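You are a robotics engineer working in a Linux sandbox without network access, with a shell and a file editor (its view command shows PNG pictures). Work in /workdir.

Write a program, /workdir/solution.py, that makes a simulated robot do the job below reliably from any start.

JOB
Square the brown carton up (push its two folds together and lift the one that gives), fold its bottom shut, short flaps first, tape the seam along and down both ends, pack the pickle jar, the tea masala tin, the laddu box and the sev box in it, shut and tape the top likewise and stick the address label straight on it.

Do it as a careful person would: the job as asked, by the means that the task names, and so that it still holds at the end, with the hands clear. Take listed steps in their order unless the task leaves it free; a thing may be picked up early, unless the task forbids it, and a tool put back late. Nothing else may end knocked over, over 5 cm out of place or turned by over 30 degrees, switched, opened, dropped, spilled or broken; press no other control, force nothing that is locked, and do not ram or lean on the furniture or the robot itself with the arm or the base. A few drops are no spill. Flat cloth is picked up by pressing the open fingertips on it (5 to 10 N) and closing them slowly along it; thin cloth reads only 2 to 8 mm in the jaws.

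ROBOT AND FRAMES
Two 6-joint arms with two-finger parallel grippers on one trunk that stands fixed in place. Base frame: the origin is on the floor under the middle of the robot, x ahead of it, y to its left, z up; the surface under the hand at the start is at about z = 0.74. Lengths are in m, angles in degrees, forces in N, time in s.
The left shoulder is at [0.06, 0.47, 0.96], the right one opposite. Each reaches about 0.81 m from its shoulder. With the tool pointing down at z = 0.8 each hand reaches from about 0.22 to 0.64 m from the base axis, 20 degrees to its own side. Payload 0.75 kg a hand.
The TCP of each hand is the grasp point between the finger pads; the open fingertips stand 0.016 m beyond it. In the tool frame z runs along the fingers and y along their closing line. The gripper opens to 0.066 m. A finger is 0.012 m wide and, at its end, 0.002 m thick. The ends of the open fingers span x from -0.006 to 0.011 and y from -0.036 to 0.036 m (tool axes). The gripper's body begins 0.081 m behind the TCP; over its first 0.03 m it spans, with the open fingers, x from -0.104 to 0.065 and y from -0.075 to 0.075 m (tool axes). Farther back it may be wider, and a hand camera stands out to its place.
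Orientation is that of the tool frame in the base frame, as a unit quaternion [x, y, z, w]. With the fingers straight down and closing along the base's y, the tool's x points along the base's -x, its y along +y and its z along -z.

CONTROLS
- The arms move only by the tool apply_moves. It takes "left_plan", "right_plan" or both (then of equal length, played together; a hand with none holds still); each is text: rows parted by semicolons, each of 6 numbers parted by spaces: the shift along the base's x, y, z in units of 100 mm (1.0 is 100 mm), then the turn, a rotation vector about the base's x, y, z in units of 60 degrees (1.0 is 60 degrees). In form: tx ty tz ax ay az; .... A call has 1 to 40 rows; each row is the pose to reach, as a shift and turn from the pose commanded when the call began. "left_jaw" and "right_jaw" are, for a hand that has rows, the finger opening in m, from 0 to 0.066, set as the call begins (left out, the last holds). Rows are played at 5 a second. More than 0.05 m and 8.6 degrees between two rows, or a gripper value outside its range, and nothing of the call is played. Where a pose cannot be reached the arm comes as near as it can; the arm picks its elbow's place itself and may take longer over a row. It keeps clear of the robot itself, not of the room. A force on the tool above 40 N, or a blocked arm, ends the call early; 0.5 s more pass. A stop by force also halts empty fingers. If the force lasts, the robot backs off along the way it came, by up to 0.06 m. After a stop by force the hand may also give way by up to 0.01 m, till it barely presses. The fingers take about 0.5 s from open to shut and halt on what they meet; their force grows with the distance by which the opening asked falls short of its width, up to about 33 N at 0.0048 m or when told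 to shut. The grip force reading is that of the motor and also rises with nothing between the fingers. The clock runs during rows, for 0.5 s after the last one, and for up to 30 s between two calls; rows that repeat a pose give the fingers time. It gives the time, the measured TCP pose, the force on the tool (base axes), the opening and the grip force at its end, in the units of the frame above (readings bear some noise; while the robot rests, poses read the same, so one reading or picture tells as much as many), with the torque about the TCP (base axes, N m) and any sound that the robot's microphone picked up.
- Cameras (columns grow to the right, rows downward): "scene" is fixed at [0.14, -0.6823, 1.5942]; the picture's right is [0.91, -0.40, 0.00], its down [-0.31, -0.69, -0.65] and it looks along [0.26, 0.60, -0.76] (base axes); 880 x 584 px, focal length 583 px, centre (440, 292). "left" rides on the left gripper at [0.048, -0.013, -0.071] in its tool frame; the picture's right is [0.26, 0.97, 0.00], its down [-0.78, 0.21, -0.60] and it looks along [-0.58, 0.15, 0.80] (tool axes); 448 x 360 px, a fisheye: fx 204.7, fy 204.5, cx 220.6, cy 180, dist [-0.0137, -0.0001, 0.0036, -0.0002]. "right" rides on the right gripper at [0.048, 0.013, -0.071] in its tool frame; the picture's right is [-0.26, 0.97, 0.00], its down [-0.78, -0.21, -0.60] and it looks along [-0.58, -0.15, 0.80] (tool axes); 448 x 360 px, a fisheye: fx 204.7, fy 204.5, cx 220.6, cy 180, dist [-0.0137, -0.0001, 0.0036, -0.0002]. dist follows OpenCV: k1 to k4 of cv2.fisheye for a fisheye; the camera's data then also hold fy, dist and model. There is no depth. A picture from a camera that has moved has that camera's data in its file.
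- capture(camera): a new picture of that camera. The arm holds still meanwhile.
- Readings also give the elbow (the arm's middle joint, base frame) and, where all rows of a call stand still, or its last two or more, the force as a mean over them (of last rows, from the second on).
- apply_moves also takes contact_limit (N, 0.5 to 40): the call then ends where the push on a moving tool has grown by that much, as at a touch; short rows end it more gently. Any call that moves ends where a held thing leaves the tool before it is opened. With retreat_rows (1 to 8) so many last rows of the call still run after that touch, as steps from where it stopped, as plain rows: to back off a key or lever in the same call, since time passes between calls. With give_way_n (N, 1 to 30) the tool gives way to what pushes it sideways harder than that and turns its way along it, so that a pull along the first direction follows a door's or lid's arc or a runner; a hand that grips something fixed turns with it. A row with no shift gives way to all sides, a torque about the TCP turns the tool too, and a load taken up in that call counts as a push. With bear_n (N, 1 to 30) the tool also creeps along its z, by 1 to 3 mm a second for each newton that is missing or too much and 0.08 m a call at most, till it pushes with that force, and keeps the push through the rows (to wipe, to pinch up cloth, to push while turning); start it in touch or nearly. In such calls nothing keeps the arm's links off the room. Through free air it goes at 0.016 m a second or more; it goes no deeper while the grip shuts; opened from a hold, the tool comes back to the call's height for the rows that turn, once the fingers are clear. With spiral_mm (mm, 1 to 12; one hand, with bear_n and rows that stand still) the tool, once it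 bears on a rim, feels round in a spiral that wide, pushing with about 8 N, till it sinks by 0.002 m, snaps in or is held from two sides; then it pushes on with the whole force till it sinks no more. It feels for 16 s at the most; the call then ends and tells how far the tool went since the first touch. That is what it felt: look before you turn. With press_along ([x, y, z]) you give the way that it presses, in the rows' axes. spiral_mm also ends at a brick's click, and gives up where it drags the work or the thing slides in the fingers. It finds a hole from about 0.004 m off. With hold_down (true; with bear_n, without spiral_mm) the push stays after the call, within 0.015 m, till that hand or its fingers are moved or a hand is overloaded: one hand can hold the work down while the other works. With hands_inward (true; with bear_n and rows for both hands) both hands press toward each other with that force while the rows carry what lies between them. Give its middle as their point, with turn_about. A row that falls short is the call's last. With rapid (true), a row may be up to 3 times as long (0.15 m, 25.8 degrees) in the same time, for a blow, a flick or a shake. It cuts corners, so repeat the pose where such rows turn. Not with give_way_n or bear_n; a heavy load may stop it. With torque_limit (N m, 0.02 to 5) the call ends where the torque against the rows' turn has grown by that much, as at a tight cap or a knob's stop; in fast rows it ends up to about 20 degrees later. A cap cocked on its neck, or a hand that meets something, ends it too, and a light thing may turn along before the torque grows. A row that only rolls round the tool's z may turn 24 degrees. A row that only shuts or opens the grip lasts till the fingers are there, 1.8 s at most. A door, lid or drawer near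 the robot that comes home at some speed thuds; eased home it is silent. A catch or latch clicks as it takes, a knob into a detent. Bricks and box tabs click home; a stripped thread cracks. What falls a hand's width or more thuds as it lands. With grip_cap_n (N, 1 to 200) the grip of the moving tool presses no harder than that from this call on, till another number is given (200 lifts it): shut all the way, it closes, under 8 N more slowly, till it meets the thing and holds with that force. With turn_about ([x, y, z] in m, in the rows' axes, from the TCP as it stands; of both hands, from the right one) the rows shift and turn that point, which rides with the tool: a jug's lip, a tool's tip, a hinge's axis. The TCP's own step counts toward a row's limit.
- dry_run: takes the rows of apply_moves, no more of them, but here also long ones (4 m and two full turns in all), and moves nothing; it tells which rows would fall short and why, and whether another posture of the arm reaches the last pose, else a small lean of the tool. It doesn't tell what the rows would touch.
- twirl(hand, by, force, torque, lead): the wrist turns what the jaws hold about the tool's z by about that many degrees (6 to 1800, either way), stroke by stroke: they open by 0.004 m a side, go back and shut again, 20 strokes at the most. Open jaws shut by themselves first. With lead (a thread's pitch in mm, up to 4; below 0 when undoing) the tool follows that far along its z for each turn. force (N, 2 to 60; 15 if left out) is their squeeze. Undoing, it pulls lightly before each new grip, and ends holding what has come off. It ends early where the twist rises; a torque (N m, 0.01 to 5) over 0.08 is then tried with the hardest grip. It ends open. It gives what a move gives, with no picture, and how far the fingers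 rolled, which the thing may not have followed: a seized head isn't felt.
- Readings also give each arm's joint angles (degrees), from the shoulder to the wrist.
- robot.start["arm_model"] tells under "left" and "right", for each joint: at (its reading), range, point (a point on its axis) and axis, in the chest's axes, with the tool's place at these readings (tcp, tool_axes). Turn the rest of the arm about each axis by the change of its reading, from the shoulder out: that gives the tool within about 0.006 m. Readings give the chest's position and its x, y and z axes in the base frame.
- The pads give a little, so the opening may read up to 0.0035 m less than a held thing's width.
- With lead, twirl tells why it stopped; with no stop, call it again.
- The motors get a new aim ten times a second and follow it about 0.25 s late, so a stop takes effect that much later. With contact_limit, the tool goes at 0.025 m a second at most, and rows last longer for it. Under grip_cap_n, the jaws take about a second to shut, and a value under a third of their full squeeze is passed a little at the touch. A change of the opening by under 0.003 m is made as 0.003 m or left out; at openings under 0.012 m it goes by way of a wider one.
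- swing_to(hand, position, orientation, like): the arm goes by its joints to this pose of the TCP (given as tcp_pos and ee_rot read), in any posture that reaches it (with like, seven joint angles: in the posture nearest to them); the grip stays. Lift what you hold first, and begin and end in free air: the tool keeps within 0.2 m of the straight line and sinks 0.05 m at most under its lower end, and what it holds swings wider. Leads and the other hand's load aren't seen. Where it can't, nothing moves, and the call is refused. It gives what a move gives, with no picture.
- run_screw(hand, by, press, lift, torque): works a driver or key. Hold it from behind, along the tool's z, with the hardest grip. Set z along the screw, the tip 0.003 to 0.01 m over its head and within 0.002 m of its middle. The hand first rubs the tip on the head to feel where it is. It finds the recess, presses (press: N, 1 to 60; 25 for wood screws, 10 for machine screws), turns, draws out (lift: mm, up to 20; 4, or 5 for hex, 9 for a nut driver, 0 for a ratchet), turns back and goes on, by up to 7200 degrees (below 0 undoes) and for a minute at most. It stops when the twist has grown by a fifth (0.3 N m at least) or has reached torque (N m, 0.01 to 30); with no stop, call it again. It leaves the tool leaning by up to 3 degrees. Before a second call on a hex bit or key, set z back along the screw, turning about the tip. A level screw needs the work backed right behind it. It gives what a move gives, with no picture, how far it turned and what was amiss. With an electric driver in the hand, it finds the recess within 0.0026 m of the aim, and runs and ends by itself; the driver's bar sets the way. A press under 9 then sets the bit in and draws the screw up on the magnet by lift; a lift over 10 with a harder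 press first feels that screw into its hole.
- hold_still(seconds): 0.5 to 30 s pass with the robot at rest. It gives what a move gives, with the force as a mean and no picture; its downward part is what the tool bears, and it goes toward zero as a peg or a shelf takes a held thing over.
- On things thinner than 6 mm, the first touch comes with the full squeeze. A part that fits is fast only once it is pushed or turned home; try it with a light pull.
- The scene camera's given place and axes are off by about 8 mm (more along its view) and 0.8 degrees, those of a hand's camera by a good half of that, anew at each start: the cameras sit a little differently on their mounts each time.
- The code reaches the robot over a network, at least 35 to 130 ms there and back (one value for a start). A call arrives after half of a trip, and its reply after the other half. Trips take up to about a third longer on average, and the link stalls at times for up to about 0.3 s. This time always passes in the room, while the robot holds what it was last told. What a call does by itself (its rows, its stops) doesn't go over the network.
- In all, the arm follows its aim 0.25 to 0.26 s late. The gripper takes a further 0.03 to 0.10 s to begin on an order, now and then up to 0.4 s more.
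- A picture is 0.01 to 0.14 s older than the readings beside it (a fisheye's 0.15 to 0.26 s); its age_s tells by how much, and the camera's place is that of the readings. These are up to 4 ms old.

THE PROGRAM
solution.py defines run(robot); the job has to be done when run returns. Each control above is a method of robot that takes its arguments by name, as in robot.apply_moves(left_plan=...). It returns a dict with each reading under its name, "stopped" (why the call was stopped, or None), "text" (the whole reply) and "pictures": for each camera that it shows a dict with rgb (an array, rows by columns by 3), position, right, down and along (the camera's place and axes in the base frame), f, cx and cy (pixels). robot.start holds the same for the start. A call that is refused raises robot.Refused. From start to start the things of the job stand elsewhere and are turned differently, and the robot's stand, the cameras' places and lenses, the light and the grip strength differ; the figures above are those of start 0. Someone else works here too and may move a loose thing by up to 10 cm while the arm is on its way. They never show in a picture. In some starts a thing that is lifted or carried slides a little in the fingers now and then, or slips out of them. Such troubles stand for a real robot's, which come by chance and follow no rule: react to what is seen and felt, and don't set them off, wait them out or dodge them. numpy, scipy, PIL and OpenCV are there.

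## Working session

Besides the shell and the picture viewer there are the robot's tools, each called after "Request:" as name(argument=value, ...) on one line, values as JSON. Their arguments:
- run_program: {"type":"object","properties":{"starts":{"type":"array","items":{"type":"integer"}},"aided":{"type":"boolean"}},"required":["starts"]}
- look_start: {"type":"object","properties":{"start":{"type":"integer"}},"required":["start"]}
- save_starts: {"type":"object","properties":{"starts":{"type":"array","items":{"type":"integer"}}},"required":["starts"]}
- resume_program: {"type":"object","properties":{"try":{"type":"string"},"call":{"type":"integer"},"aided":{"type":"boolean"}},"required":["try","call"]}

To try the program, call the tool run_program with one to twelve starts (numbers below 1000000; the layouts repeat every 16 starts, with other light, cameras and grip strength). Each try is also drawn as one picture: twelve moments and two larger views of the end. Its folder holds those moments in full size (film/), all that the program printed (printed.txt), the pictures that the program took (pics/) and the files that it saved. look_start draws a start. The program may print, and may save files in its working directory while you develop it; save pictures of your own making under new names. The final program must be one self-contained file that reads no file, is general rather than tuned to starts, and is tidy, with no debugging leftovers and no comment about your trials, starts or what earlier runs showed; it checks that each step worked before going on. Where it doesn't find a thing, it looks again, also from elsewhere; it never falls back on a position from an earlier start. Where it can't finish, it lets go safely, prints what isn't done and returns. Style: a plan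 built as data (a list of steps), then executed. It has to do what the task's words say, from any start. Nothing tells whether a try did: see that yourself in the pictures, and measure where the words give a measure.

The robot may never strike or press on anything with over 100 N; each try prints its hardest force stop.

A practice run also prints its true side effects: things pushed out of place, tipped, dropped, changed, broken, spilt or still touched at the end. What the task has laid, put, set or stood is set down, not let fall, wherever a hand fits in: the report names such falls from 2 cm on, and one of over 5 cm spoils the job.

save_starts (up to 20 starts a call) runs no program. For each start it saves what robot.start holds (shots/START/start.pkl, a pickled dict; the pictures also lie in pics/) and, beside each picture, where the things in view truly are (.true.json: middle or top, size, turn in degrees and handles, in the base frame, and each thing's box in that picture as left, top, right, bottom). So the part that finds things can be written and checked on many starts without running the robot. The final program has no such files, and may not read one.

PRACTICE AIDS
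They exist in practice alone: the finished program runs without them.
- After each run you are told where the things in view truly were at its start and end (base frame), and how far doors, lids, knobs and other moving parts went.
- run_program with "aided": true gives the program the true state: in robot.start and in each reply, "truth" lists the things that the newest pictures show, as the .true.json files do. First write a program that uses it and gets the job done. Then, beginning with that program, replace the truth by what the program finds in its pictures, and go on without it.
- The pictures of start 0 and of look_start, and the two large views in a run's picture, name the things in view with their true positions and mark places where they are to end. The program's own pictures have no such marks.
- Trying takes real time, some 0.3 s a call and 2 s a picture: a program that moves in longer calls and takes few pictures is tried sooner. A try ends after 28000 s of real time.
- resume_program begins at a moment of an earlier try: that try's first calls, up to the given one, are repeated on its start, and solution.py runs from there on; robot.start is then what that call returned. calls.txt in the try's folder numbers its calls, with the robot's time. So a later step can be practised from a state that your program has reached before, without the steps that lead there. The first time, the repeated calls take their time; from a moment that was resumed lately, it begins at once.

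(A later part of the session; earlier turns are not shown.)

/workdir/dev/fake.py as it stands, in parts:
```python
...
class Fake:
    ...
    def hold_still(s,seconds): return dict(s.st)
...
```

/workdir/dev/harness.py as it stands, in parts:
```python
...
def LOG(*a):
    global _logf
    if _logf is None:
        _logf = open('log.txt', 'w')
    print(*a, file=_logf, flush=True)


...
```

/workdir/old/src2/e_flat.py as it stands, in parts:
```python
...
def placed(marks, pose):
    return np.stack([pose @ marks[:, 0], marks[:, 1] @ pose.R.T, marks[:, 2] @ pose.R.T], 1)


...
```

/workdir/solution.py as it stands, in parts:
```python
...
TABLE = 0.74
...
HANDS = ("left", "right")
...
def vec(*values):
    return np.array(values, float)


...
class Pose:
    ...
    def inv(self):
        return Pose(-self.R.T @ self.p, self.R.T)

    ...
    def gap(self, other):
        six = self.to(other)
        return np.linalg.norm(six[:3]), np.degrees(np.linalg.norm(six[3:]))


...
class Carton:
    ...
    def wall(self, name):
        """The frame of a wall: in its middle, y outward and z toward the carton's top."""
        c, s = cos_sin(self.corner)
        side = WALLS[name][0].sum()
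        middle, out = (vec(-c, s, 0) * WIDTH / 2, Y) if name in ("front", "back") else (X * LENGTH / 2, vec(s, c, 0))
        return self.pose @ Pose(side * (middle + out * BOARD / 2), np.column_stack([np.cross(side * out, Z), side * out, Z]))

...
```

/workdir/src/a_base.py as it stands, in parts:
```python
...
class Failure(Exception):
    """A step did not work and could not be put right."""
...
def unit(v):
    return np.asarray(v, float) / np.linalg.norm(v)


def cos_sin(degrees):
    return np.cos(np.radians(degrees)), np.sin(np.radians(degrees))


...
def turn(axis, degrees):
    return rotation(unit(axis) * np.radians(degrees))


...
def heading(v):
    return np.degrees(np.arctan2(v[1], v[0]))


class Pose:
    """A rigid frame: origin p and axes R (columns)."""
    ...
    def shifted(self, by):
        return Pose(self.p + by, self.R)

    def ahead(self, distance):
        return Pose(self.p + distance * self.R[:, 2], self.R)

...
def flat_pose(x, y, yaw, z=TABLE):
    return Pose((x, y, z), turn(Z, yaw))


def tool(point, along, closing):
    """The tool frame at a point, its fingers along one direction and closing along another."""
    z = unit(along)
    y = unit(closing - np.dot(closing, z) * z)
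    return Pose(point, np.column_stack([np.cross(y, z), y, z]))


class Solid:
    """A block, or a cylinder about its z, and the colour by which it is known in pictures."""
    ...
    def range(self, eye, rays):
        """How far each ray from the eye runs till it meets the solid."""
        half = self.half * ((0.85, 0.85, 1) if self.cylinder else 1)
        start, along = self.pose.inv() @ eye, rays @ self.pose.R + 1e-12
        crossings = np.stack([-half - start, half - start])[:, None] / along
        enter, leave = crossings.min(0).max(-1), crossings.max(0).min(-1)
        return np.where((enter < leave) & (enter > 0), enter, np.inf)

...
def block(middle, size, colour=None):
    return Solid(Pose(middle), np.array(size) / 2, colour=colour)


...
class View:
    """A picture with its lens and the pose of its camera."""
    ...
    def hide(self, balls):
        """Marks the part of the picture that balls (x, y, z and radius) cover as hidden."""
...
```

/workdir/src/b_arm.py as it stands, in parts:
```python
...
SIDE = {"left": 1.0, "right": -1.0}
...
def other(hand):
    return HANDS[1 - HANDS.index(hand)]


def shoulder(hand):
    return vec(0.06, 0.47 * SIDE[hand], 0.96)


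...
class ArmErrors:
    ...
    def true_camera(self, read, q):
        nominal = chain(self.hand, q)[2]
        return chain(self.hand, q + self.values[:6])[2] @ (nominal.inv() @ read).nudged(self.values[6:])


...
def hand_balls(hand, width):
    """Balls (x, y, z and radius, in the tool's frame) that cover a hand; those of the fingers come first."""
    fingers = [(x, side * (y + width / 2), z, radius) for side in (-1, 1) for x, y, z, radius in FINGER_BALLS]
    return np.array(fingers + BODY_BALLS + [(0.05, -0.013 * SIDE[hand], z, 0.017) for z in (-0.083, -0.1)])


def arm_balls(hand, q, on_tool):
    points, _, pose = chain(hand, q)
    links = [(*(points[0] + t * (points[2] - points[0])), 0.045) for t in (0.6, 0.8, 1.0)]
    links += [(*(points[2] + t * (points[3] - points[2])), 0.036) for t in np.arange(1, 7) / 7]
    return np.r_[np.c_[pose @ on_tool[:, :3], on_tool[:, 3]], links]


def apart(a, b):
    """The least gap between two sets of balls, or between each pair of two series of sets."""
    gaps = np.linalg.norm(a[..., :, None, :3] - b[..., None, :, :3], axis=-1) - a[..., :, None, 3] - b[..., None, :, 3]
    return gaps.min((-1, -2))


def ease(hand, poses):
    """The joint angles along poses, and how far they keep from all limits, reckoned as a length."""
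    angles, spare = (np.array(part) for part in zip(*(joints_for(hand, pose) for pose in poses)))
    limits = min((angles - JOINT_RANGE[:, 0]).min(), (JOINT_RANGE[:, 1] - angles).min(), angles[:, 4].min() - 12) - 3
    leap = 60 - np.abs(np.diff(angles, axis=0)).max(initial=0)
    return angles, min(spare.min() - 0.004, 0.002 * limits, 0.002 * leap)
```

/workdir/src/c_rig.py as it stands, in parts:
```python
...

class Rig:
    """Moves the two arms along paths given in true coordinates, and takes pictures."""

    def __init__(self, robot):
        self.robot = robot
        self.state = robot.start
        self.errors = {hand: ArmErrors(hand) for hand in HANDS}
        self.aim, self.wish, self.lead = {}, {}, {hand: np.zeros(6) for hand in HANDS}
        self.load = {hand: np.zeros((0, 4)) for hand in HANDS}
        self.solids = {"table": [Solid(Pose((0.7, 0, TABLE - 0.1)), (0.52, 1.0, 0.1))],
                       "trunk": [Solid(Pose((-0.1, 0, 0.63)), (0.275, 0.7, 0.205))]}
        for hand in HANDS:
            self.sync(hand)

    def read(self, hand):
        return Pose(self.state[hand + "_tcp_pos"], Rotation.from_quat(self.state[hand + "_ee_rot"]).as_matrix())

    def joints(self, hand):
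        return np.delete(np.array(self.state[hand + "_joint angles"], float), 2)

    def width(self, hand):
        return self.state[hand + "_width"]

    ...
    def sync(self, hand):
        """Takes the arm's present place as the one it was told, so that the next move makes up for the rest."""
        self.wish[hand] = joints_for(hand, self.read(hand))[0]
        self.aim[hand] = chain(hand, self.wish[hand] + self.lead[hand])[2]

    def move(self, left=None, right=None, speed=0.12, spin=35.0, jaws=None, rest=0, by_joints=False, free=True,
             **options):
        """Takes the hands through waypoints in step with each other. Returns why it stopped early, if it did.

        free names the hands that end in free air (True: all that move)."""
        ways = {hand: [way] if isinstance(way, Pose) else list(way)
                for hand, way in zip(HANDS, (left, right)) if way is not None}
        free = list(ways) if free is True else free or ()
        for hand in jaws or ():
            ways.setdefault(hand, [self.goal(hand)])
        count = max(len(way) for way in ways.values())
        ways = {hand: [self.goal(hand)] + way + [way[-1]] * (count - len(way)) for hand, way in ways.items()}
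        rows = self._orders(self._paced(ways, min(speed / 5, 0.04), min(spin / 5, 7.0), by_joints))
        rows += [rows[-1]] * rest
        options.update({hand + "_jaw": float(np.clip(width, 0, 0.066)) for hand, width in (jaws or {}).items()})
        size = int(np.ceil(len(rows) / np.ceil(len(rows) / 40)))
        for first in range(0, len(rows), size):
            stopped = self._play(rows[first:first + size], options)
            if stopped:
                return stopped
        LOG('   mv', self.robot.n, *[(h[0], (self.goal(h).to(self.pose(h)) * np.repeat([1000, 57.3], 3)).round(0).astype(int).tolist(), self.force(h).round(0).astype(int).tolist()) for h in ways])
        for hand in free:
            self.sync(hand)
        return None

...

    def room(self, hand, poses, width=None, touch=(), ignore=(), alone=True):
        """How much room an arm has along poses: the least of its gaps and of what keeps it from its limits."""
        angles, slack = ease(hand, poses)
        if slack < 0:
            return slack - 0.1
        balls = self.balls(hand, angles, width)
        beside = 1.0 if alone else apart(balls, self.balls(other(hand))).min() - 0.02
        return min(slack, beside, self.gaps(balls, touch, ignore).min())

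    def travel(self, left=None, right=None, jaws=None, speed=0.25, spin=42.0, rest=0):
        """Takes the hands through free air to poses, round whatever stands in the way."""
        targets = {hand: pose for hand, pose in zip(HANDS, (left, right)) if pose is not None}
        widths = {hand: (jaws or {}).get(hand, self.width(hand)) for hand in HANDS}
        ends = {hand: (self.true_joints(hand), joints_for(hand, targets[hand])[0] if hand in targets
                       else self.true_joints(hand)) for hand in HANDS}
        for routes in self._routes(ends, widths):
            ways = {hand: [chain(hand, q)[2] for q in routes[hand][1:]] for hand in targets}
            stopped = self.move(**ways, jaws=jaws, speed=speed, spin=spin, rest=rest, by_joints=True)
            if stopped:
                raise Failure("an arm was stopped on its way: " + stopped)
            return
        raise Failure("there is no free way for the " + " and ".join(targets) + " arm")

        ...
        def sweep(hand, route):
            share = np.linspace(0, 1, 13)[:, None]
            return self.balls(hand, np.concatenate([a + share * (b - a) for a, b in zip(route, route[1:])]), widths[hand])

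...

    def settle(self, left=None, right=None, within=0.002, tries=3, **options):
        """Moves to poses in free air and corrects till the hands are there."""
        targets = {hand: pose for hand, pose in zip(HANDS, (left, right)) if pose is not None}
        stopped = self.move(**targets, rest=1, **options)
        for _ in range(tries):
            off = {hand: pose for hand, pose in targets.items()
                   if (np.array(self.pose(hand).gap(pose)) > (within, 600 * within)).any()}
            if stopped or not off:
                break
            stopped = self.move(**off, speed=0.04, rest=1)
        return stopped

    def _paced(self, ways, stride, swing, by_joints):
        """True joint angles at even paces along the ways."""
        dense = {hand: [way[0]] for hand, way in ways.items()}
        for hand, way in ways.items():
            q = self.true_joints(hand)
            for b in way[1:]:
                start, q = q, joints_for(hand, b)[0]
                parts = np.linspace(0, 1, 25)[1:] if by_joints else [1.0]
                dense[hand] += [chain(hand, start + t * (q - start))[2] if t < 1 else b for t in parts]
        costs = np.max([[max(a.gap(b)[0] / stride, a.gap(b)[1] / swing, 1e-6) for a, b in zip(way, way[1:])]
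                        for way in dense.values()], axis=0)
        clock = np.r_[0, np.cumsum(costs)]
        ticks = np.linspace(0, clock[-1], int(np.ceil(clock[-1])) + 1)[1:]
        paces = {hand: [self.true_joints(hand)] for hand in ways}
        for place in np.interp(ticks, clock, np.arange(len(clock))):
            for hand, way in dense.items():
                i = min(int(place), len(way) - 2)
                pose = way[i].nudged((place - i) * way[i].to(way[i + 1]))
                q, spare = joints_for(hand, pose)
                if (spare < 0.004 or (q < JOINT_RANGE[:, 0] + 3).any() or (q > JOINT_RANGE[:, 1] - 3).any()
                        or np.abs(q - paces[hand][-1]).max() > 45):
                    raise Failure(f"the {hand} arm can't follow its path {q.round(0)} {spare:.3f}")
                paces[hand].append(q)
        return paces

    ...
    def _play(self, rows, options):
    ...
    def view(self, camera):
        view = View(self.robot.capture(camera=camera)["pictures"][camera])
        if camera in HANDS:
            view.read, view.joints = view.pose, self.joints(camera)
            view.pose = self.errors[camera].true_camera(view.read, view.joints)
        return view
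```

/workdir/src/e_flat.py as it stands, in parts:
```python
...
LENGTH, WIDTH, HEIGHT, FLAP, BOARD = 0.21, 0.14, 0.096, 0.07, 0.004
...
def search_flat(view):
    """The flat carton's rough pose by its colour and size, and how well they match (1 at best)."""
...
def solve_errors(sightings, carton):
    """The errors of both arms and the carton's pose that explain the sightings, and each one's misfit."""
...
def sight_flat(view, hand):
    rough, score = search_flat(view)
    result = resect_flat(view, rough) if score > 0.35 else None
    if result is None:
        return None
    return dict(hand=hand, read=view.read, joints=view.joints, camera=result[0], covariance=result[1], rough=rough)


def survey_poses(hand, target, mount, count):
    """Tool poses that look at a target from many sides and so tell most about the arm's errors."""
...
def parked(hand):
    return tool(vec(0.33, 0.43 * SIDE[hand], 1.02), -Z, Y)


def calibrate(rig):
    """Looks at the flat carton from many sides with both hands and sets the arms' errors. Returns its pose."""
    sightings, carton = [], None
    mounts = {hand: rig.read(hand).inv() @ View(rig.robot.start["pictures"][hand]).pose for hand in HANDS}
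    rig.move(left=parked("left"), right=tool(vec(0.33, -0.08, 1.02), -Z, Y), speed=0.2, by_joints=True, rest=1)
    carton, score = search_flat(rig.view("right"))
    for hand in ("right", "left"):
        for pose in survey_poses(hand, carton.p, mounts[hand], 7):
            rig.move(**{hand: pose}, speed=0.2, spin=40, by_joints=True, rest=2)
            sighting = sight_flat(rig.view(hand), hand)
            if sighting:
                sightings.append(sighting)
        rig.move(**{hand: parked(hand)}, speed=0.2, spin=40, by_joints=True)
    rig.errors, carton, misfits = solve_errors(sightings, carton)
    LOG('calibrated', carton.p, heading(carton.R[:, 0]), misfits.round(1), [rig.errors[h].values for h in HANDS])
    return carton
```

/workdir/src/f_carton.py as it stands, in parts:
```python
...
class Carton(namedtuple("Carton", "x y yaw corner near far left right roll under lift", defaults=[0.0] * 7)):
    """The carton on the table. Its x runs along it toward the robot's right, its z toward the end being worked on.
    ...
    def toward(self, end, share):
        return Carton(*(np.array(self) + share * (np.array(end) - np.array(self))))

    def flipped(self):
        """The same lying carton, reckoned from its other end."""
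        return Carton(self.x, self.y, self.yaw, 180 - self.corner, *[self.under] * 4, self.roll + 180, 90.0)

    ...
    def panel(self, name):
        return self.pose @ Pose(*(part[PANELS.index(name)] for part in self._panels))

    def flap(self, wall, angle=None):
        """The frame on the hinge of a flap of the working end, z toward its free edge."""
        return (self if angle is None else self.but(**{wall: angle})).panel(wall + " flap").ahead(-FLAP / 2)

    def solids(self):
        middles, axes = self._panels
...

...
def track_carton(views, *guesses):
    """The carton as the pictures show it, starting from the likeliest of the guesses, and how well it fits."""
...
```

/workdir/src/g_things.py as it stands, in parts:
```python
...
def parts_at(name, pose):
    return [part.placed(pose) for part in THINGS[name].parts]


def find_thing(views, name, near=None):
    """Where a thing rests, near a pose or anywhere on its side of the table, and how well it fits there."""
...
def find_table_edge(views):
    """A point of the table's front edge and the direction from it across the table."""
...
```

View /workdir/tmp/a.png

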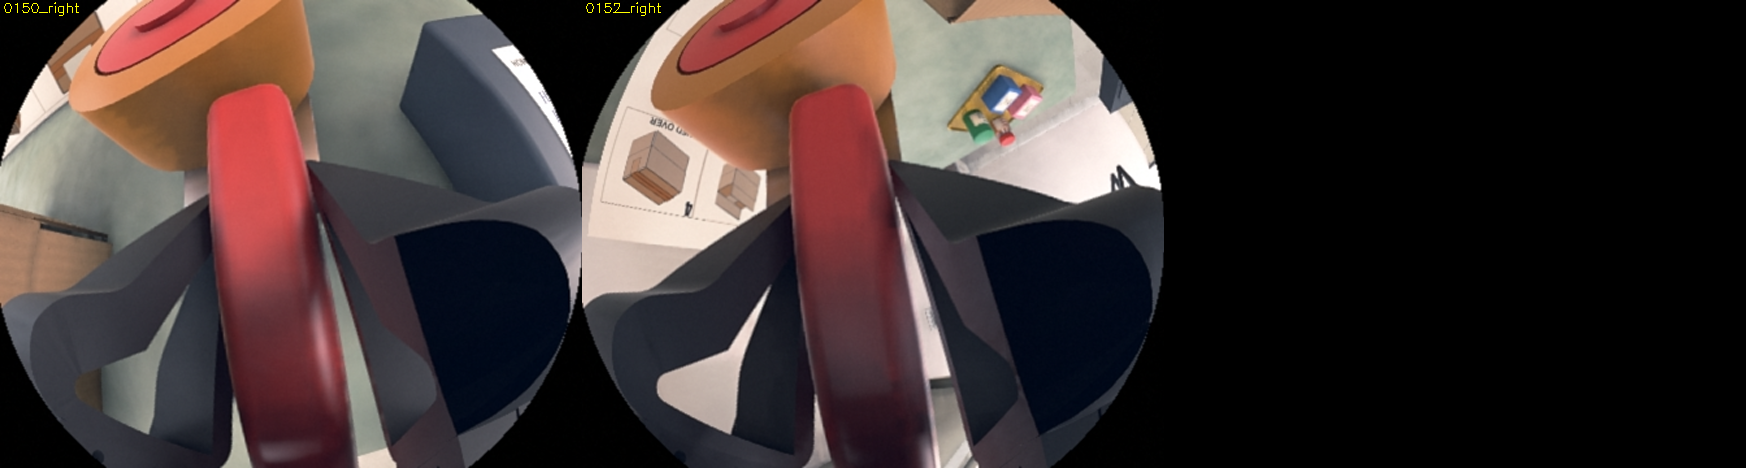

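```bash
cd /workdir; python3 - <<'E'
p='/workdir/src/c_rig.py'; s=open(p).read()
s=s.replace('''class Rig:
''','''# A part of a hand's way: its poses, the opening of its jaws, the things its fingers may meet and those left out of account.
Leg = namedtuple("Leg", "poses width touch ignore", defaults=[(), ()])


class Rig:
''')
s=s.replace('''        self.solids = {"table": [Solid(Pose((0.7, 0, TABLE - 0.1)), (0.52, 1.0, 0.1))],
                       "trunk": [Solid(Pose((-0.1, 0, 0.63)), (0.275, 0.7, 0.205))]}
''','''        self.solids = {"table": [block((0.7, 0, TABLE - 0.1), (1.04, 2.0, 0.2))],
                       "trunk": [block((-0.1, 0, 0.63), (0.55, 1.4, 0.41))],
                       "leaflet": [block((0.1, 0, 0.15), (0.2, 0.5, 0.34)).placed(Pose((0.61, 0, TABLE), turn(Y, 30)))]}
''')
s=s.replace('''in step with each other. Returns why it stopped early, if it did.''','''in step with each other.''')
s=s.replace('''            stopped = self._play(rows[first:first + size], options)
            if stopped:
                return stopped
''','''            self._play(rows[first:first + size], options)
''').replace('''            self.sync(hand)
        return None
''','''            self.sync(hand)

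    def wait(self, seconds):
        self.state = self.robot.hold_still(seconds=seconds)
''')
i=s.index('    def room(self'); j=s.index('    def travel(')
s=s[:i]+'''    def sweep(self, hand, leg):
        return self.balls(hand, ease(hand, leg.poses)[0], leg.width)

    def room(self, hand, legs, beside=None):
        """The least gap that an arm keeps along legs: to things, to its own limits and to the balls beside it."""
        least = AMPLE
        for leg in legs:
            angles, slack = ease(hand, leg.poses)
            if slack < 0:
                return slack - 0.1
            balls = self.balls(hand, angles, leg.width)
            least = min(least, slack, self.gaps(balls, leg.touch, leg.ignore).min())
            if beside is not None:
                least = min(least, apart(balls[:, None], beside).min() - 0.012)
        return least - 0.002 * np.abs(angles[:, [3, 5]]).max() / 90

    def ranked(self, hand, options, legs, cost=None, beside=None):
        """A hand's options with their worth, best first. legs(hand, *option) gives the way that one stands for."""
        worths = [self.room(hand, legs(hand, *option), beside) - (cost(*option) if cost else 0) for option in options]
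        return [(worths[i], options[i]) for i in np.argsort(worths)[::-1]]

    def choose(self, hand, options, legs, cost=None, beside=None):
        """The option that leaves a hand most room, beside the other arm as it stands or as given."""
        beside = self.balls(other(hand)) if beside is None else beside
        worth, option = self.ranked(hand, list(options), legs, cost, beside)[0]
        LOG('  choose', sys._getframe(1).f_code.co_name, hand, round(worth, 4), option)
        if worth < CRAMPED:
            raise Failure(f"the {hand} hand has no room")
        return option

    def choose_pair(self, options, legs, cost=None):
        """Options for both hands that leave most room, also between the hands on their last legs."""
        options = options if isinstance(options, dict) else dict.fromkeys(HANDS, list(options))
        best = [[(worth, option, self.sweep(hand, legs(hand, *option)[-1]))
                 for worth, option in self.ranked(hand, list(options[hand]), legs, cost)[:30]] for hand in HANDS]

        def least(a, b):
            return min(a[0], b[0], apart(a[2], b[2]).min() - 0.012)
        pair = max(product(*best), key=lambda pair: least(*pair) + 0.1 * (pair[0][0] + pair[1][0]))
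        LOG('  choose', sys._getframe(1).f_code.co_name, round(least(*pair), 4), [(round(p[0], 4), p[1]) for p in pair])
        if least(*pair) < CRAMPED:
            raise Failure("the hands have no room")
        return {hand: choice[1] for hand, choice in zip(HANDS, pair)}

'''+s[j:]
s=s.replace('''# A part of a hand's way''','''AMPLE, CRAMPED = 0.02, -0.008

# A part of a hand's way''')
s=s.replace('''            stopped = self.move(**ways, jaws=jaws, speed=speed, spin=spin, rest=rest, by_joints=True)
            if stopped:
                raise Failure("an arm was stopped on its way: " + stopped)
            return
''','''            return self.move(**ways, jaws=jaws, speed=speed, spin=spin, rest=rest, by_joints=True)
''')
i=s.index('    def settle('); j=s.index('    def _paced(')
s=s[:i]+s[j:]
s=s.replace('''raise Failure(f"the {hand} arm can't follow its path {q.round(0)} {spare:.3f}")''','''LOG('   path', hand, q.round(0), round(spare, 4))
                    raise Failure(f"the {hand} arm can't follow its path")''')
s=s.replace('''                self.sync(hand)
        return stopped
''','''                self.sync(hand)
        if stopped:
            raise Failure("a move was stopped: " + stopped)
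''')
s=s.replace('''view.joints)
        return view''','''view.joints)
        for hand in HANDS:
            q = self.joints(hand) + self.errors[hand].values[:6]
            view.hide(arm_balls(hand, q, hand_balls(hand, self.width(hand))) + (0, 0, 0, 0.004))
        return view''')
open(p,'w').write(s)
p='/workdir/src/e_flat.py'; s=open(p).read()
i=s.index('def calibrate(rig)')
open(p,'w').write(s[:i].rstrip()+'\n')
E
cat > src/h_job.py <<'E'


# ---------------------------------------------------------------- what is known, and looking

class Job(Rig):
    """The rig together with what is known of the things round it."""

    def __init__(self, robot):
        super().__init__(robot)
        self.mounts = {hand: self.read(hand).inv() @ View(robot.start["pictures"][hand]).pose for hand in HANDS}
        self.carton = self.edge = None
        self.places = {}
        self.held = {}
        self.attempt = 0

    def note_carton(self, carton):
        self.carton = carton
        self.solids.update({name: [solid] for name, solid in zip(PANELS, carton.solids())})

    def note_thing(self, name, pose):
        self.places[name] = pose
        self.solids[name] = parts_at(name, pose)

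    def note_held(self, hand, name, grip, balls):
        """Takes note of a thing in a hand: the tool's pose in the thing's frame, and balls that cover the thing."""
        self.held[hand] = (name, grip)
        self.load[hand] = np.c_[grip.inv() @ balls[:, :3], balls[:, 3]]
        if name != LABEL:
            self.solids.pop(name, None)

    def note_let_go(self, hand):
        self.held.pop(hand, None)
        self.load[hand] = np.zeros((0, 4))

    def carton_room(self, carton):
        """The least gap between the carton, were it so, and the things round it or the edge of the table."""
        points = carton.points()
        gaps = [solid.distance(points).min() for name, solids in self.solids.items()
                if name not in PANELS + ("table",) for solid in solids]
        feet = points[points[:, 2] < TABLE + 0.008]
        return min(gaps + list((feet - self.edge.p) @ self.edge.R[:, 0] + 0.02))

    def vantage(self, hand, target, azimuth, dip, distance, beside=None):
        """A tool pose from which the hand's camera sees a target, looking about that way and that far down."""
        def legs(hand, swing, rise, roll, further):
            R = turn(Z, azimuth + swing) @ turn(Y, dip + rise) @ turn(X, roll)
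            camera = tool(target - (distance + further) * R[:, 0], R[:, 0], -R[:, 2]) @ Pose(R=turn(X, -22))
            return [Leg([camera @ self.mounts[hand].inv()], 0.066)]
        options = product((0, -20, 20), (0, -12, 12), range(-150, 151, 30), (0, 0.05))
        option = self.choose(hand, options, legs, lambda swing, rise, roll, further: 1e-4 * (abs(swing) + abs(rise)) + 0.05 * further, beside)
        return legs(hand, *option)[0].poses[0]

    def peek(self, hand, target, azimuth, dip, distance):
        self.travel(**{hand: self.vantage(hand, target, azimuth, dip, distance)}, jaws={hand: 0.066}, rest=2)
        return self.view(hand)

    def look(self, *guesses):
        """Looks at the carton with both hands, if need be from several sides, and takes note of how it is."""
        guesses = guesses or (self.carton,)
        self.note_carton(guesses[0])
        target, views = self.carton.pose.p + 0.02 * Z, []
        for swing, dip, distance in ((0, 52, 0.28), (20, 65, 0.3), (-20, 42, 0.33)):
            poses, beside = {}, np.array([[(0, 0, 0, 0)]])
            for hand in HANDS:
                azimuth = heading(target - shoulder(hand)) - SIDE[hand] * swing
                poses[hand] = self.vantage(hand, target, azimuth, dip, distance, beside)
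                beside = self.sweep(hand, Leg([poses[hand]], 0.066))
            self.travel(**poses, jaws=dict.fromkeys(HANDS, 0.066), rest=2)
            views += [self.view(hand) for hand in HANDS]
            carton, quality = track_carton(views, *guesses)
            if quality > 0.55:
                self.note_carton(carton)
                return carton
        raise Failure("the carton can't be made out")

    def find(self, name):
        """Looks for a thing close up where it was, else on its whole side of the table, and takes note of it."""
        hand = THINGS[name].hand
        for close in (True, False, True):
            near = self.places.get(name) if close else None
            target = near @ THINGS[name].parts[-1].pose.p if near else vec(*ZONES[hand][0], TABLE + 0.04)
            view = self.peek(hand, target, heading(target - shoulder(hand)), 75, 0.2 if near else 0.36)
            pose, quality = find_thing([view], name, near)
            if quality > 0.45:
                self.note_thing(name, pose)
                if near:
                    return pose
        raise Failure(f"the {name} can't be found")

    def park(self, *hands):
        self.travel(**{hand: parked(hand) for hand in hands})


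def attitudes(out, leans, sways=(-30, -15, 0, 15, 30), rolls=range(0, 360, 45)):
    """Options for a hand that points down: the way out, its lean toward that and across it, and its roll."""
    return list(product([heading(out)], leans, sways, rolls))


def attitude(azimuth, lean, sway, roll):
    return turn(Z, azimuth) @ turn(X, -sway) @ turn(Y, lean) @ turn(Z, roll) @ turn(Y, 180)


def tips_at(point, R):
    """The tool's pose with the middle of its fingertips at a point."""
    return Pose(point, R).ahead(-0.016)


def calibrate(job):
    """Looks at the flat carton from many sides with both hands, and so learns its place and the arms' errors."""
    rough, score = max((search_flat(job.view(camera)) for camera in ("scene", "right")), key=lambda find: find[1])
    sightings, views = [], []
    for hand in HANDS[::-1]:
        job.park(other(hand))
        for pose in survey_poses(hand, rough.p, job.mounts[hand], 7):
            job.move(**{hand: pose}, speed=0.2, spin=40, by_joints=True, rest=2)
            views.append((hand, job.view(hand)))
            sightings += filter(None, [sight_flat(views[-1][1], hand)])
    if min(sum(sighting["hand"] == hand for sighting in sightings) for hand in HANDS) < 4:
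        raise Failure("the flat carton can't be made out")
    errors, flat, misfits = solve_errors(sightings, sightings[-1]["rough"])
    LOG('calibrated', flat.p, heading(flat.R[:, 0]), misfits.round(1), [errors[h].values for h in HANDS])
    if (misfits > 8).sum() > 2:
        raise Failure("the pictures of the flat carton don't agree")
    job.errors = errors
    for hand, view in views:
        view.pose = errors[hand].true_camera(view.read, view.joints)
    job.edge = find_table_edge([view for _, view in views])
    if job.edge is None:
        raise Failure("the edge of the table can't be made out")
    job.note_carton(Carton(*flat.p[:2], heading(flat.R[:, 0]), 2.0, roll=90.0))


def survey(job):
    """Finds the goods, the tape gun and the label."""
    for hand in HANDS:
        target = vec(*ZONES[hand][0], TABLE + 0.04)
        view = job.peek(hand, target, heading(target - shoulder(hand)), 75, 0.32)
        for name in (name for name, thing in THINGS.items() if thing.hand == hand):
            pose, quality = find_thing([view], name)
            job.note_thing(name, pose if quality > 0.45 else job.find(name))
E
cat > src/i_square.py <<'E'


# ---------------------------------------------------------------- squaring up

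# The corner's angle, how hard the right and the left hand push the folds together and how far the right one leads upward.
OPENING = ((2, 0.004, 0.004, 0.002), (4, 0.008, 0.008, 0.008), (6, 0.012, 0.01, 0.008), (12, 0.013, 0.011, 0.003),
           (25, 0.009, 0.008, 0.002), (40, 0.005, 0.004, 0.0), (55, 0.003, 0.002, -0.001), (68, 0.002, 0.001, -0.003),
           (78, 0.002, 0.001, -0.006))


class Folds:
    """Poses of the hands at the two folds of the lying carton: shut fingers on the left, one pad on the right."""

    def __init__(self, carton, share):
        self.first, self.share = carton, share
        self.frame = flat_pose(carton.x, carton.y, carton.yaw) @ Pose(-X * (LENGTH + WIDTH * cos_sin(carton.corner)[0]) / 2)

    def advance(self, corner):
        """How far the left fold has been pushed along, so that the carton ends in the middle of the table."""
        return self.share * WIDTH * (cos_sin(self.first.corner)[0] - cos_sin(min(corner, 78))[0])

    def carton(self, corner):
        middle = self.frame @ (X * (self.advance(corner) + (LENGTH + WIDTH * cos_sin(corner)[0]) / 2))
        return self.first.but(x=middle[0], y=middle[1], corner=corner)

    def hand(self, hand, option, corner, push, rise, width=None, lean=None):
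        across, sway, flip = option
        c, s = cos_sin(corner)
        if hand == "left":
            tip, offset, usual = vec(push, across, 0.0036), 0.002, -30
        else:
            span = vec(LENGTH + WIDTH * c, 0, WIDTH * s)
            tip, offset, usual = span - push * unit(span) + vec(0, across, BOARD), 0.033, np.interp(corner, (25, 90), (6, 30))
        R = turn(X, sway) @ turn(Y, usual if lean is None else lean)
        tip = tip + vec(self.advance(corner), 0, rise) - R @ X * (offset if width is None else width / 2)
        return self.frame @ tool(tip, R @ -Z, R @ X * flip).ahead(-0.016)


def open_flat(job):
    """Pushes the folds together and lifts the right one till the carton leans the other way."""
    start = job.carton.corner
    widths = {"left": 0.0, "right": 0.066}

    def worth(share):
        folds = Folds(job.carton, share)
        return min(0.03, *(job.carton_room(folds.carton(a)) for a in (90, 134))) - 0.1 * abs(folds.carton(90).y + 0.01)
    folds = Folds(job.carton, max(np.linspace(0, 0.9, 10), key=worth))

    def legs(hand, *option):
        poses = [folds.hand(hand, option, start, push, rise) for push, rise in ((-0.012, 0.06), (-0.012, 0.004))]
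        poses += [folds.hand(hand, option, corner, 0, 0) for corner in (start, 40, 78, 128 if hand == "right" else 78)]
        return [Leg(poses, widths[hand], PANELS + ("table",))]
    choices = {across: {hand: job.ranked(hand, list(product([across], range(-30, 31, 15), (-1, 1))), legs,
                                         lambda across, sway, flip: 2e-4 * abs(sway) + 0.05 * abs(across))[0] for hand in HANDS}
               for across in np.linspace(-0.03, 0.03, 5)}
    best = max(choices.values(), key=lambda choice: sum(min(worth, 0.008) + 0.1 * worth for worth, _ in choice.values()))
    LOG('  open', round(folds.share, 2), best)
    bias = dict.fromkeys(HANDS, 0.0)

    def at(hand, corner, push, rise, **form):
        return folds.hand(hand, best[hand][1], corner, push, rise + bias[hand], **form)

    def both(*place):
        return {hand: at(hand, *place) for hand in HANDS}

    def miss(hand, *place):
        """How far a hand is above a place, by its readings."""
        return job.pose(hand).p[2] - folds.hand(hand, best[hand][1], *place).p[2]

    job.travel(**both(start, -0.012, 0.06), jaws=dict.fromkeys(HANDS, 0.0), rest=2)
    carton, quality = track_carton([job.view(hand) for hand in HANDS], job.carton)
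    if quality < 0.4 or carton.pose.gap(job.carton.pose)[0] > 0.012:
        raise Failure("the carton isn't where it was")
    level = dict.fromkeys(HANDS, 0.0)
    if start < 6:
        form = {"left": {}, "right": dict(width=0.0, lean=0)}
        tip = {"left": 0.0036, "right": BOARD + WIDTH * cos_sin(start)[1]}
        for rise, free in ((0.008, True), (-0.007, False)):
            job.move(**{hand: at(hand, start, -0.012, rise - tip[hand], **form[hand]) for hand in HANDS}, speed=0.05, rest=2, free=free)
        level = {hand: job.pose(hand).p[2] - at(hand, start, -0.012, -tip[hand], **form[hand]).p[2] for hand in HANDS}
        LOG('  level', level)
        level["right"] += (0.0, 0.0012, -0.0012)[job.attempt % 3]
        bias.update(level)
        job.move(**both(start, -0.012, 0.02))
    job.move(jaws=widths, rest=3)
    for _ in range(4):
        job.move(**both(start, -0.016, 0.008), speed=0.06, rest=1)
        job.move(**both(start, -0.009, 0.002), speed=0.03, rest=1)
        job.move(**both(start, -0.002, 0.0), speed=0.03, rest=1, free=False)
        misses = {hand: miss(hand, start, 0, level[hand]) for hand in HANDS}
        LOG('  misses', misses)
        if max(map(abs, misses.values())) < 0.001:
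            break
        bias.update({hand: bias[hand] - 0.8 * misses[hand] for hand in HANDS})

    def follow(rows, speed):
        job.move(left=[at("left", corner, push, 0) for corner, _, push, _ in rows],
                 right=[at("right", corner, push, rise) for corner, push, _, rise in rows], speed=speed, rest=1, free=False)
    rows = [row for row in OPENING if row[0] >= start - 1]
    follow([row for row in rows if row[0] <= 25] or rows[:1], 0.03)
    corner = max(25, rows[0][0])
    slack = sum((job.pose(hand).p - at(hand, corner, 0, 0).p) @ folds.frame.R[:, 0] * SIDE[hand] for hand in HANDS)
    LOG('  opened', slack, miss("right", corner, 0, 0))
    if slack > 0.011 or miss("right", corner, 0, 0) < -0.025:
        raise Failure("the fold did not lift")
    follow([row for row in rows if row[0] > 25], 0.04)
    job.note_carton(folds.carton(78))
    job.move(left=[at("left", 78, -0.015, 0.02), at("left", 78, -0.015, 0.02).ahead(-0.11)], speed=0.1)
    job.park("left")
    job.move(right=[at("right", corner, 0, -0.006) for corner in np.linspace(82, 128, 8)], speed=0.04, rest=10, free=False)
    job.move(right=[at("right", corner, 0, rise) for corner, rise in ((120, 0), (110, 0), (100, 0), (90, 0), (82, 0.003), (78, 0.04))],
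             speed=0.05, rest=1)
    job.look(folds.carton(78), folds.carton(25))


def set_corners(job, seconds):
    """Leans the lying carton well past square with a fingertip on top, so that it springs back to square."""
    carton, folds = job.carton, Folds(job.carton, 0)

    def at(corner, sink, lean, flip):
        tip = vec(0.175, 0, BOARD) + (WIDTH + BOARD - sink) * vec(cos_sin(corner)[0], 0, cos_sin(corner)[1])
        return folds.frame @ tool(tip, turn(Y, lean) @ -Z, Y * flip).ahead(-0.016)
    job.park("left")
    option = job.choose("right", product((24, 12, 36), (1, -1)), lambda hand, *option: [
        Leg([at(corner, 0, *option) for corner in (carton.corner, 110, 134)], 0.0, PANELS)], lambda lean, flip: 2e-4 * abs(lean - 24))
    job.travel(right=at(carton.corner, -0.03, *option), jaws={"right": 0.0}, rest=1)
    job.move(right=at(carton.corner, -0.008, *option), speed=0.05, rest=1)
    job.move(right=[at(corner, 0.004, *option) for corner in np.linspace(carton.corner, 134, 8)], speed=0.05, free=False)
    job.wait(seconds)
    job.move(right=[at(corner, 0, *option) for corner in np.linspace(134, 115, 4)] + [at(110, -0.04, *option)], speed=0.06)
    job.look(folds.carton(90))


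def square_up(job):
    if job.carton.corner < 65:
        open_flat(job)
    for seconds in (5, 12, 25):
        if 65 <= job.carton.corner < 87:
            set_corners(job, seconds)
    if abs(job.carton.corner - 90) > 6:
        raise Failure("the carton isn't square")
E
cat > src/j_carry.py <<'E'


# ---------------------------------------------------------------- carrying and turning the carton

def pinch(carton, wall, slant, flip, along):
    """The tool's pose with its pads on a flap, the hand slanting along the hinge."""
    return carton.flap(wall) @ tool(vec(along, 0, FLAP - 0.016), turn(Y, slant) @ -Z, Y * flip)


def lifted(start, end, lift):
    return [start.toward(end, share).but(lift=lift * min(1, 8 * share, 8 * (1 - share))) for share in np.linspace(0, 1, 17)]


def free_spot(job, carton, xs, ys):
    """The carton at that one of the places where it has room, the first of each being the handiest."""
    return max((carton.but(x=x, y=y) for x, y in product(xs, ys)),
               key=lambda c: min(job.carton_room(c), 0.03) - 0.2 * np.hypot(c.x - xs[0], c.y - ys[0]))


def carry(job, end):
    """Takes the carton by its two short flaps and sets it down standing."""
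    start = job.carton
    way = [start.toward(start.but(left=0.0, right=0.0), share) for share in (0, 0.33, 0.67)]
    way += lifted(start.but(left=0.0, right=0.0), end.but(left=0.0, right=0.0), 0.015)

    def legs(hand, *option):
        first = pinch(start, hand, *option)
        return [Leg([first.ahead(-0.04), first], 0.04, [hand + " flap"]),
                Leg([pinch(carton, hand, *option) for carton in way[:1] + way[3::4]], 0.0, ignore=PANELS)]
    grips = job.choose_pair(product(range(-60, 61, 10), (1, -1), (-0.03, -0.015, 0, 0.015, 0.03)), legs,
                            lambda slant, flip, along: 0.1 * abs(along))

    def hands(carton, back=0.0):
        return {hand: pinch(carton, hand, *grips[hand]).ahead(-back) for hand in HANDS}
    job.travel(**hands(start, 0.045), jaws=dict.fromkeys(HANDS, 0.04), rest=1)
    job.move(**hands(start, 0.02), speed=0.06)
    job.move(**hands(start), speed=0.05, rest=1)
    job.move(jaws=dict.fromkeys(HANDS, 0.0), rest=4, free=False)
    if min(map(job.width, HANDS)) < 0.0012:
        raise Failure("a short flap was missed")
    job.move(**{hand: [hands(carton)[hand] for carton in way] for hand in HANDS}, speed=0.08, spin=25, rest=1, free=False)
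    job.note_carton(way[-1])
    job.move(jaws=dict.fromkeys(HANDS, 0.03), rest=3)
    job.move(**{hand: pose.shifted(0.045 * Z) for hand, pose in hands(way[-1]).items()})
    carton = job.look(way[-1], start)
    if carton.roll or carton.pose.gap(way[-1].pose)[0] > 0.025 or abs(carton.yaw - end.yaw) > 10:
        raise Failure("the carton isn't where it was to be set")


def stand_up(job):
    """Stands the carton, working end up, in the middle of the table."""
    carry(job, free_spot(job, job.carton.but(roll=0.0, yaw=-90.0), (0.375, 0.36, 0.39), (0.01, -0.01, 0.03)))


def hug(carton, hand, splay, slant, flip, gap):
    """The tool's pose with open jaws astride a near upright edge, the edge of one pad on the end wall."""
    near = X * SIDE[hand]
    c, s = cos_sin(splay)
    along = -(Y * s + near * c) * cos_sin(slant)[0] - Z * cos_sin(slant)[1]
    pose = tool(near * 0.041 + Y * (BOARD / 2 + gap) + Z * 0.008, along, (near * s - Y * c) * flip)
    return carton.panel(hand) @ pose @ Pose((0.006 * np.sign(pose.R[1, 0]), 0.033 * flip, -0.016))


def tip_over(job):
    """Takes the carton between both hands and lays it down, its taped end away from the robot."""
    start = job.carton
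    end = free_spot(job, start.but(roll=-90.0, yaw=-90.0), (0.43, 0.445, 0.415), (0.0, 0.02, -0.02))
    way = lifted(start, end, 0.008)

    def legs(hand, *option):
        return [Leg([hug(start, hand, *option, 0.008).ahead(-0.04), hug(start, hand, *option, 0)], 0.066, PANELS),
                Leg([hug(carton, hand, *option, 0) for carton in way[::4]], 0.066, ignore=PANELS)]
    grips = job.choose_pair(product((45, 55), (15, 25, 35, 45, 55), (1, -1)), legs,
                            lambda splay, slant, flip: 1e-4 * (abs(splay - 55) + abs(slant - 35)))

    def hands(carton, gap, back=0.0):
        return {hand: hug(carton, hand, *grips[hand], gap).ahead(-back) for hand in HANDS}
    job.travel(**hands(start, 0.008, 0.04), jaws=dict.fromkeys(HANDS, 0.066), rest=1)
    job.move(**hands(start, 0.008), speed=0.05, rest=1)
    job.move(**hands(start, -0.016), speed=0.03, rest=2, free=False)
    job.move(**{hand: [hands(carton, -0.016)[hand] for carton in way] for hand in HANDS}, speed=0.07, spin=25, rest=1, free=False)
    job.move(**hands(end, 0.008), speed=0.05)
    job.move(**hands(end, 0.008, 0.05))
    if job.look(end.flipped(), start.toward(end.but(roll=0.0), 0.3)).roll == 0:
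        raise Failure("the carton did not tip over")
E
cat > src/k_flaps.py <<'E'


# ---------------------------------------------------------------- folding the flaps

# Where a fingertip goes: the flap's angle, the distance from its hinge and the height over the middle of its board.
FOLD_SHORT = ((-20, 0.055, 0.006), (0, 0.055, 0.006), (30, 0.055, 0.006), (60, 0.048, 0.006), (90, 0.035, 0.006),
              (110, 0.034, 0.004), (126, 0.034, 0.001))
FOLD_OVER_GOODS = FOLD_SHORT[:5] + ((95, 0.034, 0.004), (100, 0.034, 0.001))
FOLD_LONG = ((-20, 0.055, 0.006), (0, 0.055, 0.006), (20, 0.055, 0.006), (40, 0.055, 0.006), (65, 0.05, 0.006),
             (90, 0.04, 0.004), (90, 0.04, 0.001))
SPREAD = ((30, 0.092, -0.006), (28, 0.06, -0.006), (0, 0.052, -0.006), (-30, 0.05, -0.006), (-60, 0.048, -0.006),
          (-90, 0.045, -0.006))
RAISE = ((-45, 0.11, 0.006), (-66, 0.085, 0.006), (-45, 0.06, 0.006), (-15, 0.055, 0.006), (6, 0.055, 0.006))


def stroke(carton, wall, stops, along, *form):
    R = attitude(*form)
    return [tips_at(carton.flap(wall, angle) @ vec(along, height, radius), R).ahead(0.004) for angle, radius, height in stops]


def stroke_options(carton, wall, alongs, leans, rolls=range(0, 360, 45)):
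    return [(along, *form) for along in alongs for form in attitudes(carton.panel(wall).R[:, 1], leans, rolls=rolls)]


def push_flaps(job, walls, stops, leans, width, seconds, back):
    """Both hands push opposite flaps through their stops, hold them there and go back through some of the stops."""
    carton = job.carton
    walls, stops = dict(zip(HANDS, walls)), dict(zip(HANDS, stops))
    moving = [wall + " flap" for wall in walls.values()]

    def legs(hand, *option):
        way = stroke(carton, walls[hand], stops[hand], *option)
        return [Leg(way[:1], width), Leg(way, width, PANELS, moving)]
    rolls = (0, 180) if width else range(0, 360, 45)
    options = job.choose_pair({hand: stroke_options(carton, walls[hand], [0.0], leans, rolls) for hand in HANDS}, legs)
    ways = {hand: stroke(carton, walls[hand], stops[hand], *options[hand]) for hand in HANDS}
    job.travel(**{hand: ways[hand][0] for hand in HANDS}, jaws=dict.fromkeys(HANDS, width), rest=1)
    job.move(**{hand: ways[hand][1:] for hand in HANDS}, speed=0.06, free=False)
    job.wait(seconds)
    job.move(**{hand: [way[i] for i in back] + [way[back[-1]].ahead(-0.05)] for hand, way in ways.items()}, speed=0.1)
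    return job.look(carton.but(**{walls[hand]: 0.58 * stops[hand][-1][0] for hand in HANDS}), carton)


def fold_short_flaps(job):
    left = FOLD_OVER_GOODS if job.carton.under else FOLD_SHORT
    carton = push_flaps(job, ("left", "right"), (left, FOLD_SHORT), (-5, 5, 15, 25), 0.0, 6, (4, 3))
    if min(carton.left, carton.right) < 48:
        raise Failure("the short flaps don't stay folded")


def spread_flaps(job, *walls):
    carton = push_flaps(job, walls, (SPREAD, SPREAD), (-10, 0, 10, 20, 30), 0.066, 2, (4, 3))
    if max(getattr(carton, wall) for wall in walls) > -30:
        raise Failure("the flaps don't stay spread")


def raise_long_flaps(job):
    carton = push_flaps(job, ("far", "near"), (RAISE, RAISE), (0, 10, 20), 0.066, 1, (3,))
    if min(carton.far, carton.near) < -15:
        raise Failure("the long flaps don't stay up")


def wedge(carton, tilt, sway, flip, across):
    """The way of the open right hand that holds both short flaps down, one by a tip and one by a flank."""
    R = turn(X, sway) @ turn(Y, tilt)
    return [carton.top @ tool(vec(x, across, z) + R @ vec(0.034, 0, 0.016), R @ -Z, R @ X * flip)
            for x, z in ((-0.062, 0.085), (-0.062, 0.04), (-0.049, -0.007))]


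def push_long_flap(job, hand, wall, alongs):
    """Pushes a long flap shut and keeps the finger on it. Returns the way back."""
    def legs(hand, *option):
        return [Leg(stroke(job.carton, wall, FOLD_LONG, *option), 0.0, PANELS, [wall + " flap"])]
    options = stroke_options(job.carton, wall, alongs, (5, 15, 25, 35))
    way = legs(hand, *job.choose(hand, options, legs, lambda along, *form: 0.1 * abs(along)))[0].poses
    job.travel(**{hand: way[0]}, jaws={hand: 0.0}, rest=1)
    job.move(**{hand: way[1:]}, speed=0.06, rest=1, free=False)
    job.note_carton(job.carton.but(**{wall: 90.0}))
    return way[5:1:-1] + [way[2].ahead(-0.03)]


def fold_long_flaps(job):
    """With the short flaps held down, the far flap is brought over them; then both long flaps are creased shut."""
    if min(job.carton.left, job.carton.right) < 48:
        fold_short_flaps(job)
    carton = job.carton
    arc = [carton.toward(carton.but(far=38.0), share) for share in np.linspace(0, 1, 3)]

    def legs(hand, *option):
        if hand == "right":
            return [Leg(wedge(carton, *option), 0.066, ignore=("left flap", "right flap"))]
        grips = [pinch(step, "far", *option) for step in arc]
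        return [Leg([grips[0].ahead(-0.04), grips[0]], 0.03, ignore=("far flap", "left flap", "right flap")),
                Leg(grips, 0.004, ignore=("far flap", "left flap", "right flap"))]
    job.solids["bent flap"] = arc[-1].solids()[PANELS.index("far flap"):][:0]
    options = job.choose_pair({"left": product(range(-60, 61, 15), (1, -1), (-0.08, -0.06, -0.04)),
                               "right": product((24, 28), range(-30, 31, 10), (1, -1), (-0.02, -0.01, 0))}, legs)
    grips = [pinch(step, "far", *options["left"]) for step in arc]
    holding = wedge(carton, *options["right"])
    job.travel(left=grips[0].ahead(-0.04), right=holding[0], jaws={"left": 0.03, "right": 0.066}, rest=1)
    job.move(left=grips[0], speed=0.05, rest=1)
    job.move(jaws={"left": 0.0}, rest=4, free=False)
    if job.width("left") < 0.0012:
        raise Failure("the far flap was missed")
    job.move(right=holding[1:], speed=0.06, rest=1, free=False)
    job.move(left=grips[1:], spin=20, rest=1, free=False)
    job.move(right=holding[1::-1], speed=0.08)
    job.note_carton(arc[-1].but(left=88.0, right=88.0))
    right = push_long_flap(job, "right", "near", (0.02, 0.0, -0.02, -0.04))
    job.move(left=grips[1], jaws={"left": 0.03}, rest=1)
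    job.move(left=grips[1].ahead(-0.085))
    job.note_carton(job.carton.but(far=19.0))
    left = push_long_flap(job, "left", "far", (0.0, -0.02, -0.04, -0.06))
    job.wait(6)
    job.move(left=left, right=right, speed=0.08)
    carton = job.look(carton.but(near=51.0, far=51.0, left=80.0, right=80.0))
    if min(carton.near, carton.far) < 40:
        raise Failure("the long flaps don't stay folded")
E
```

```text
(no output)
```

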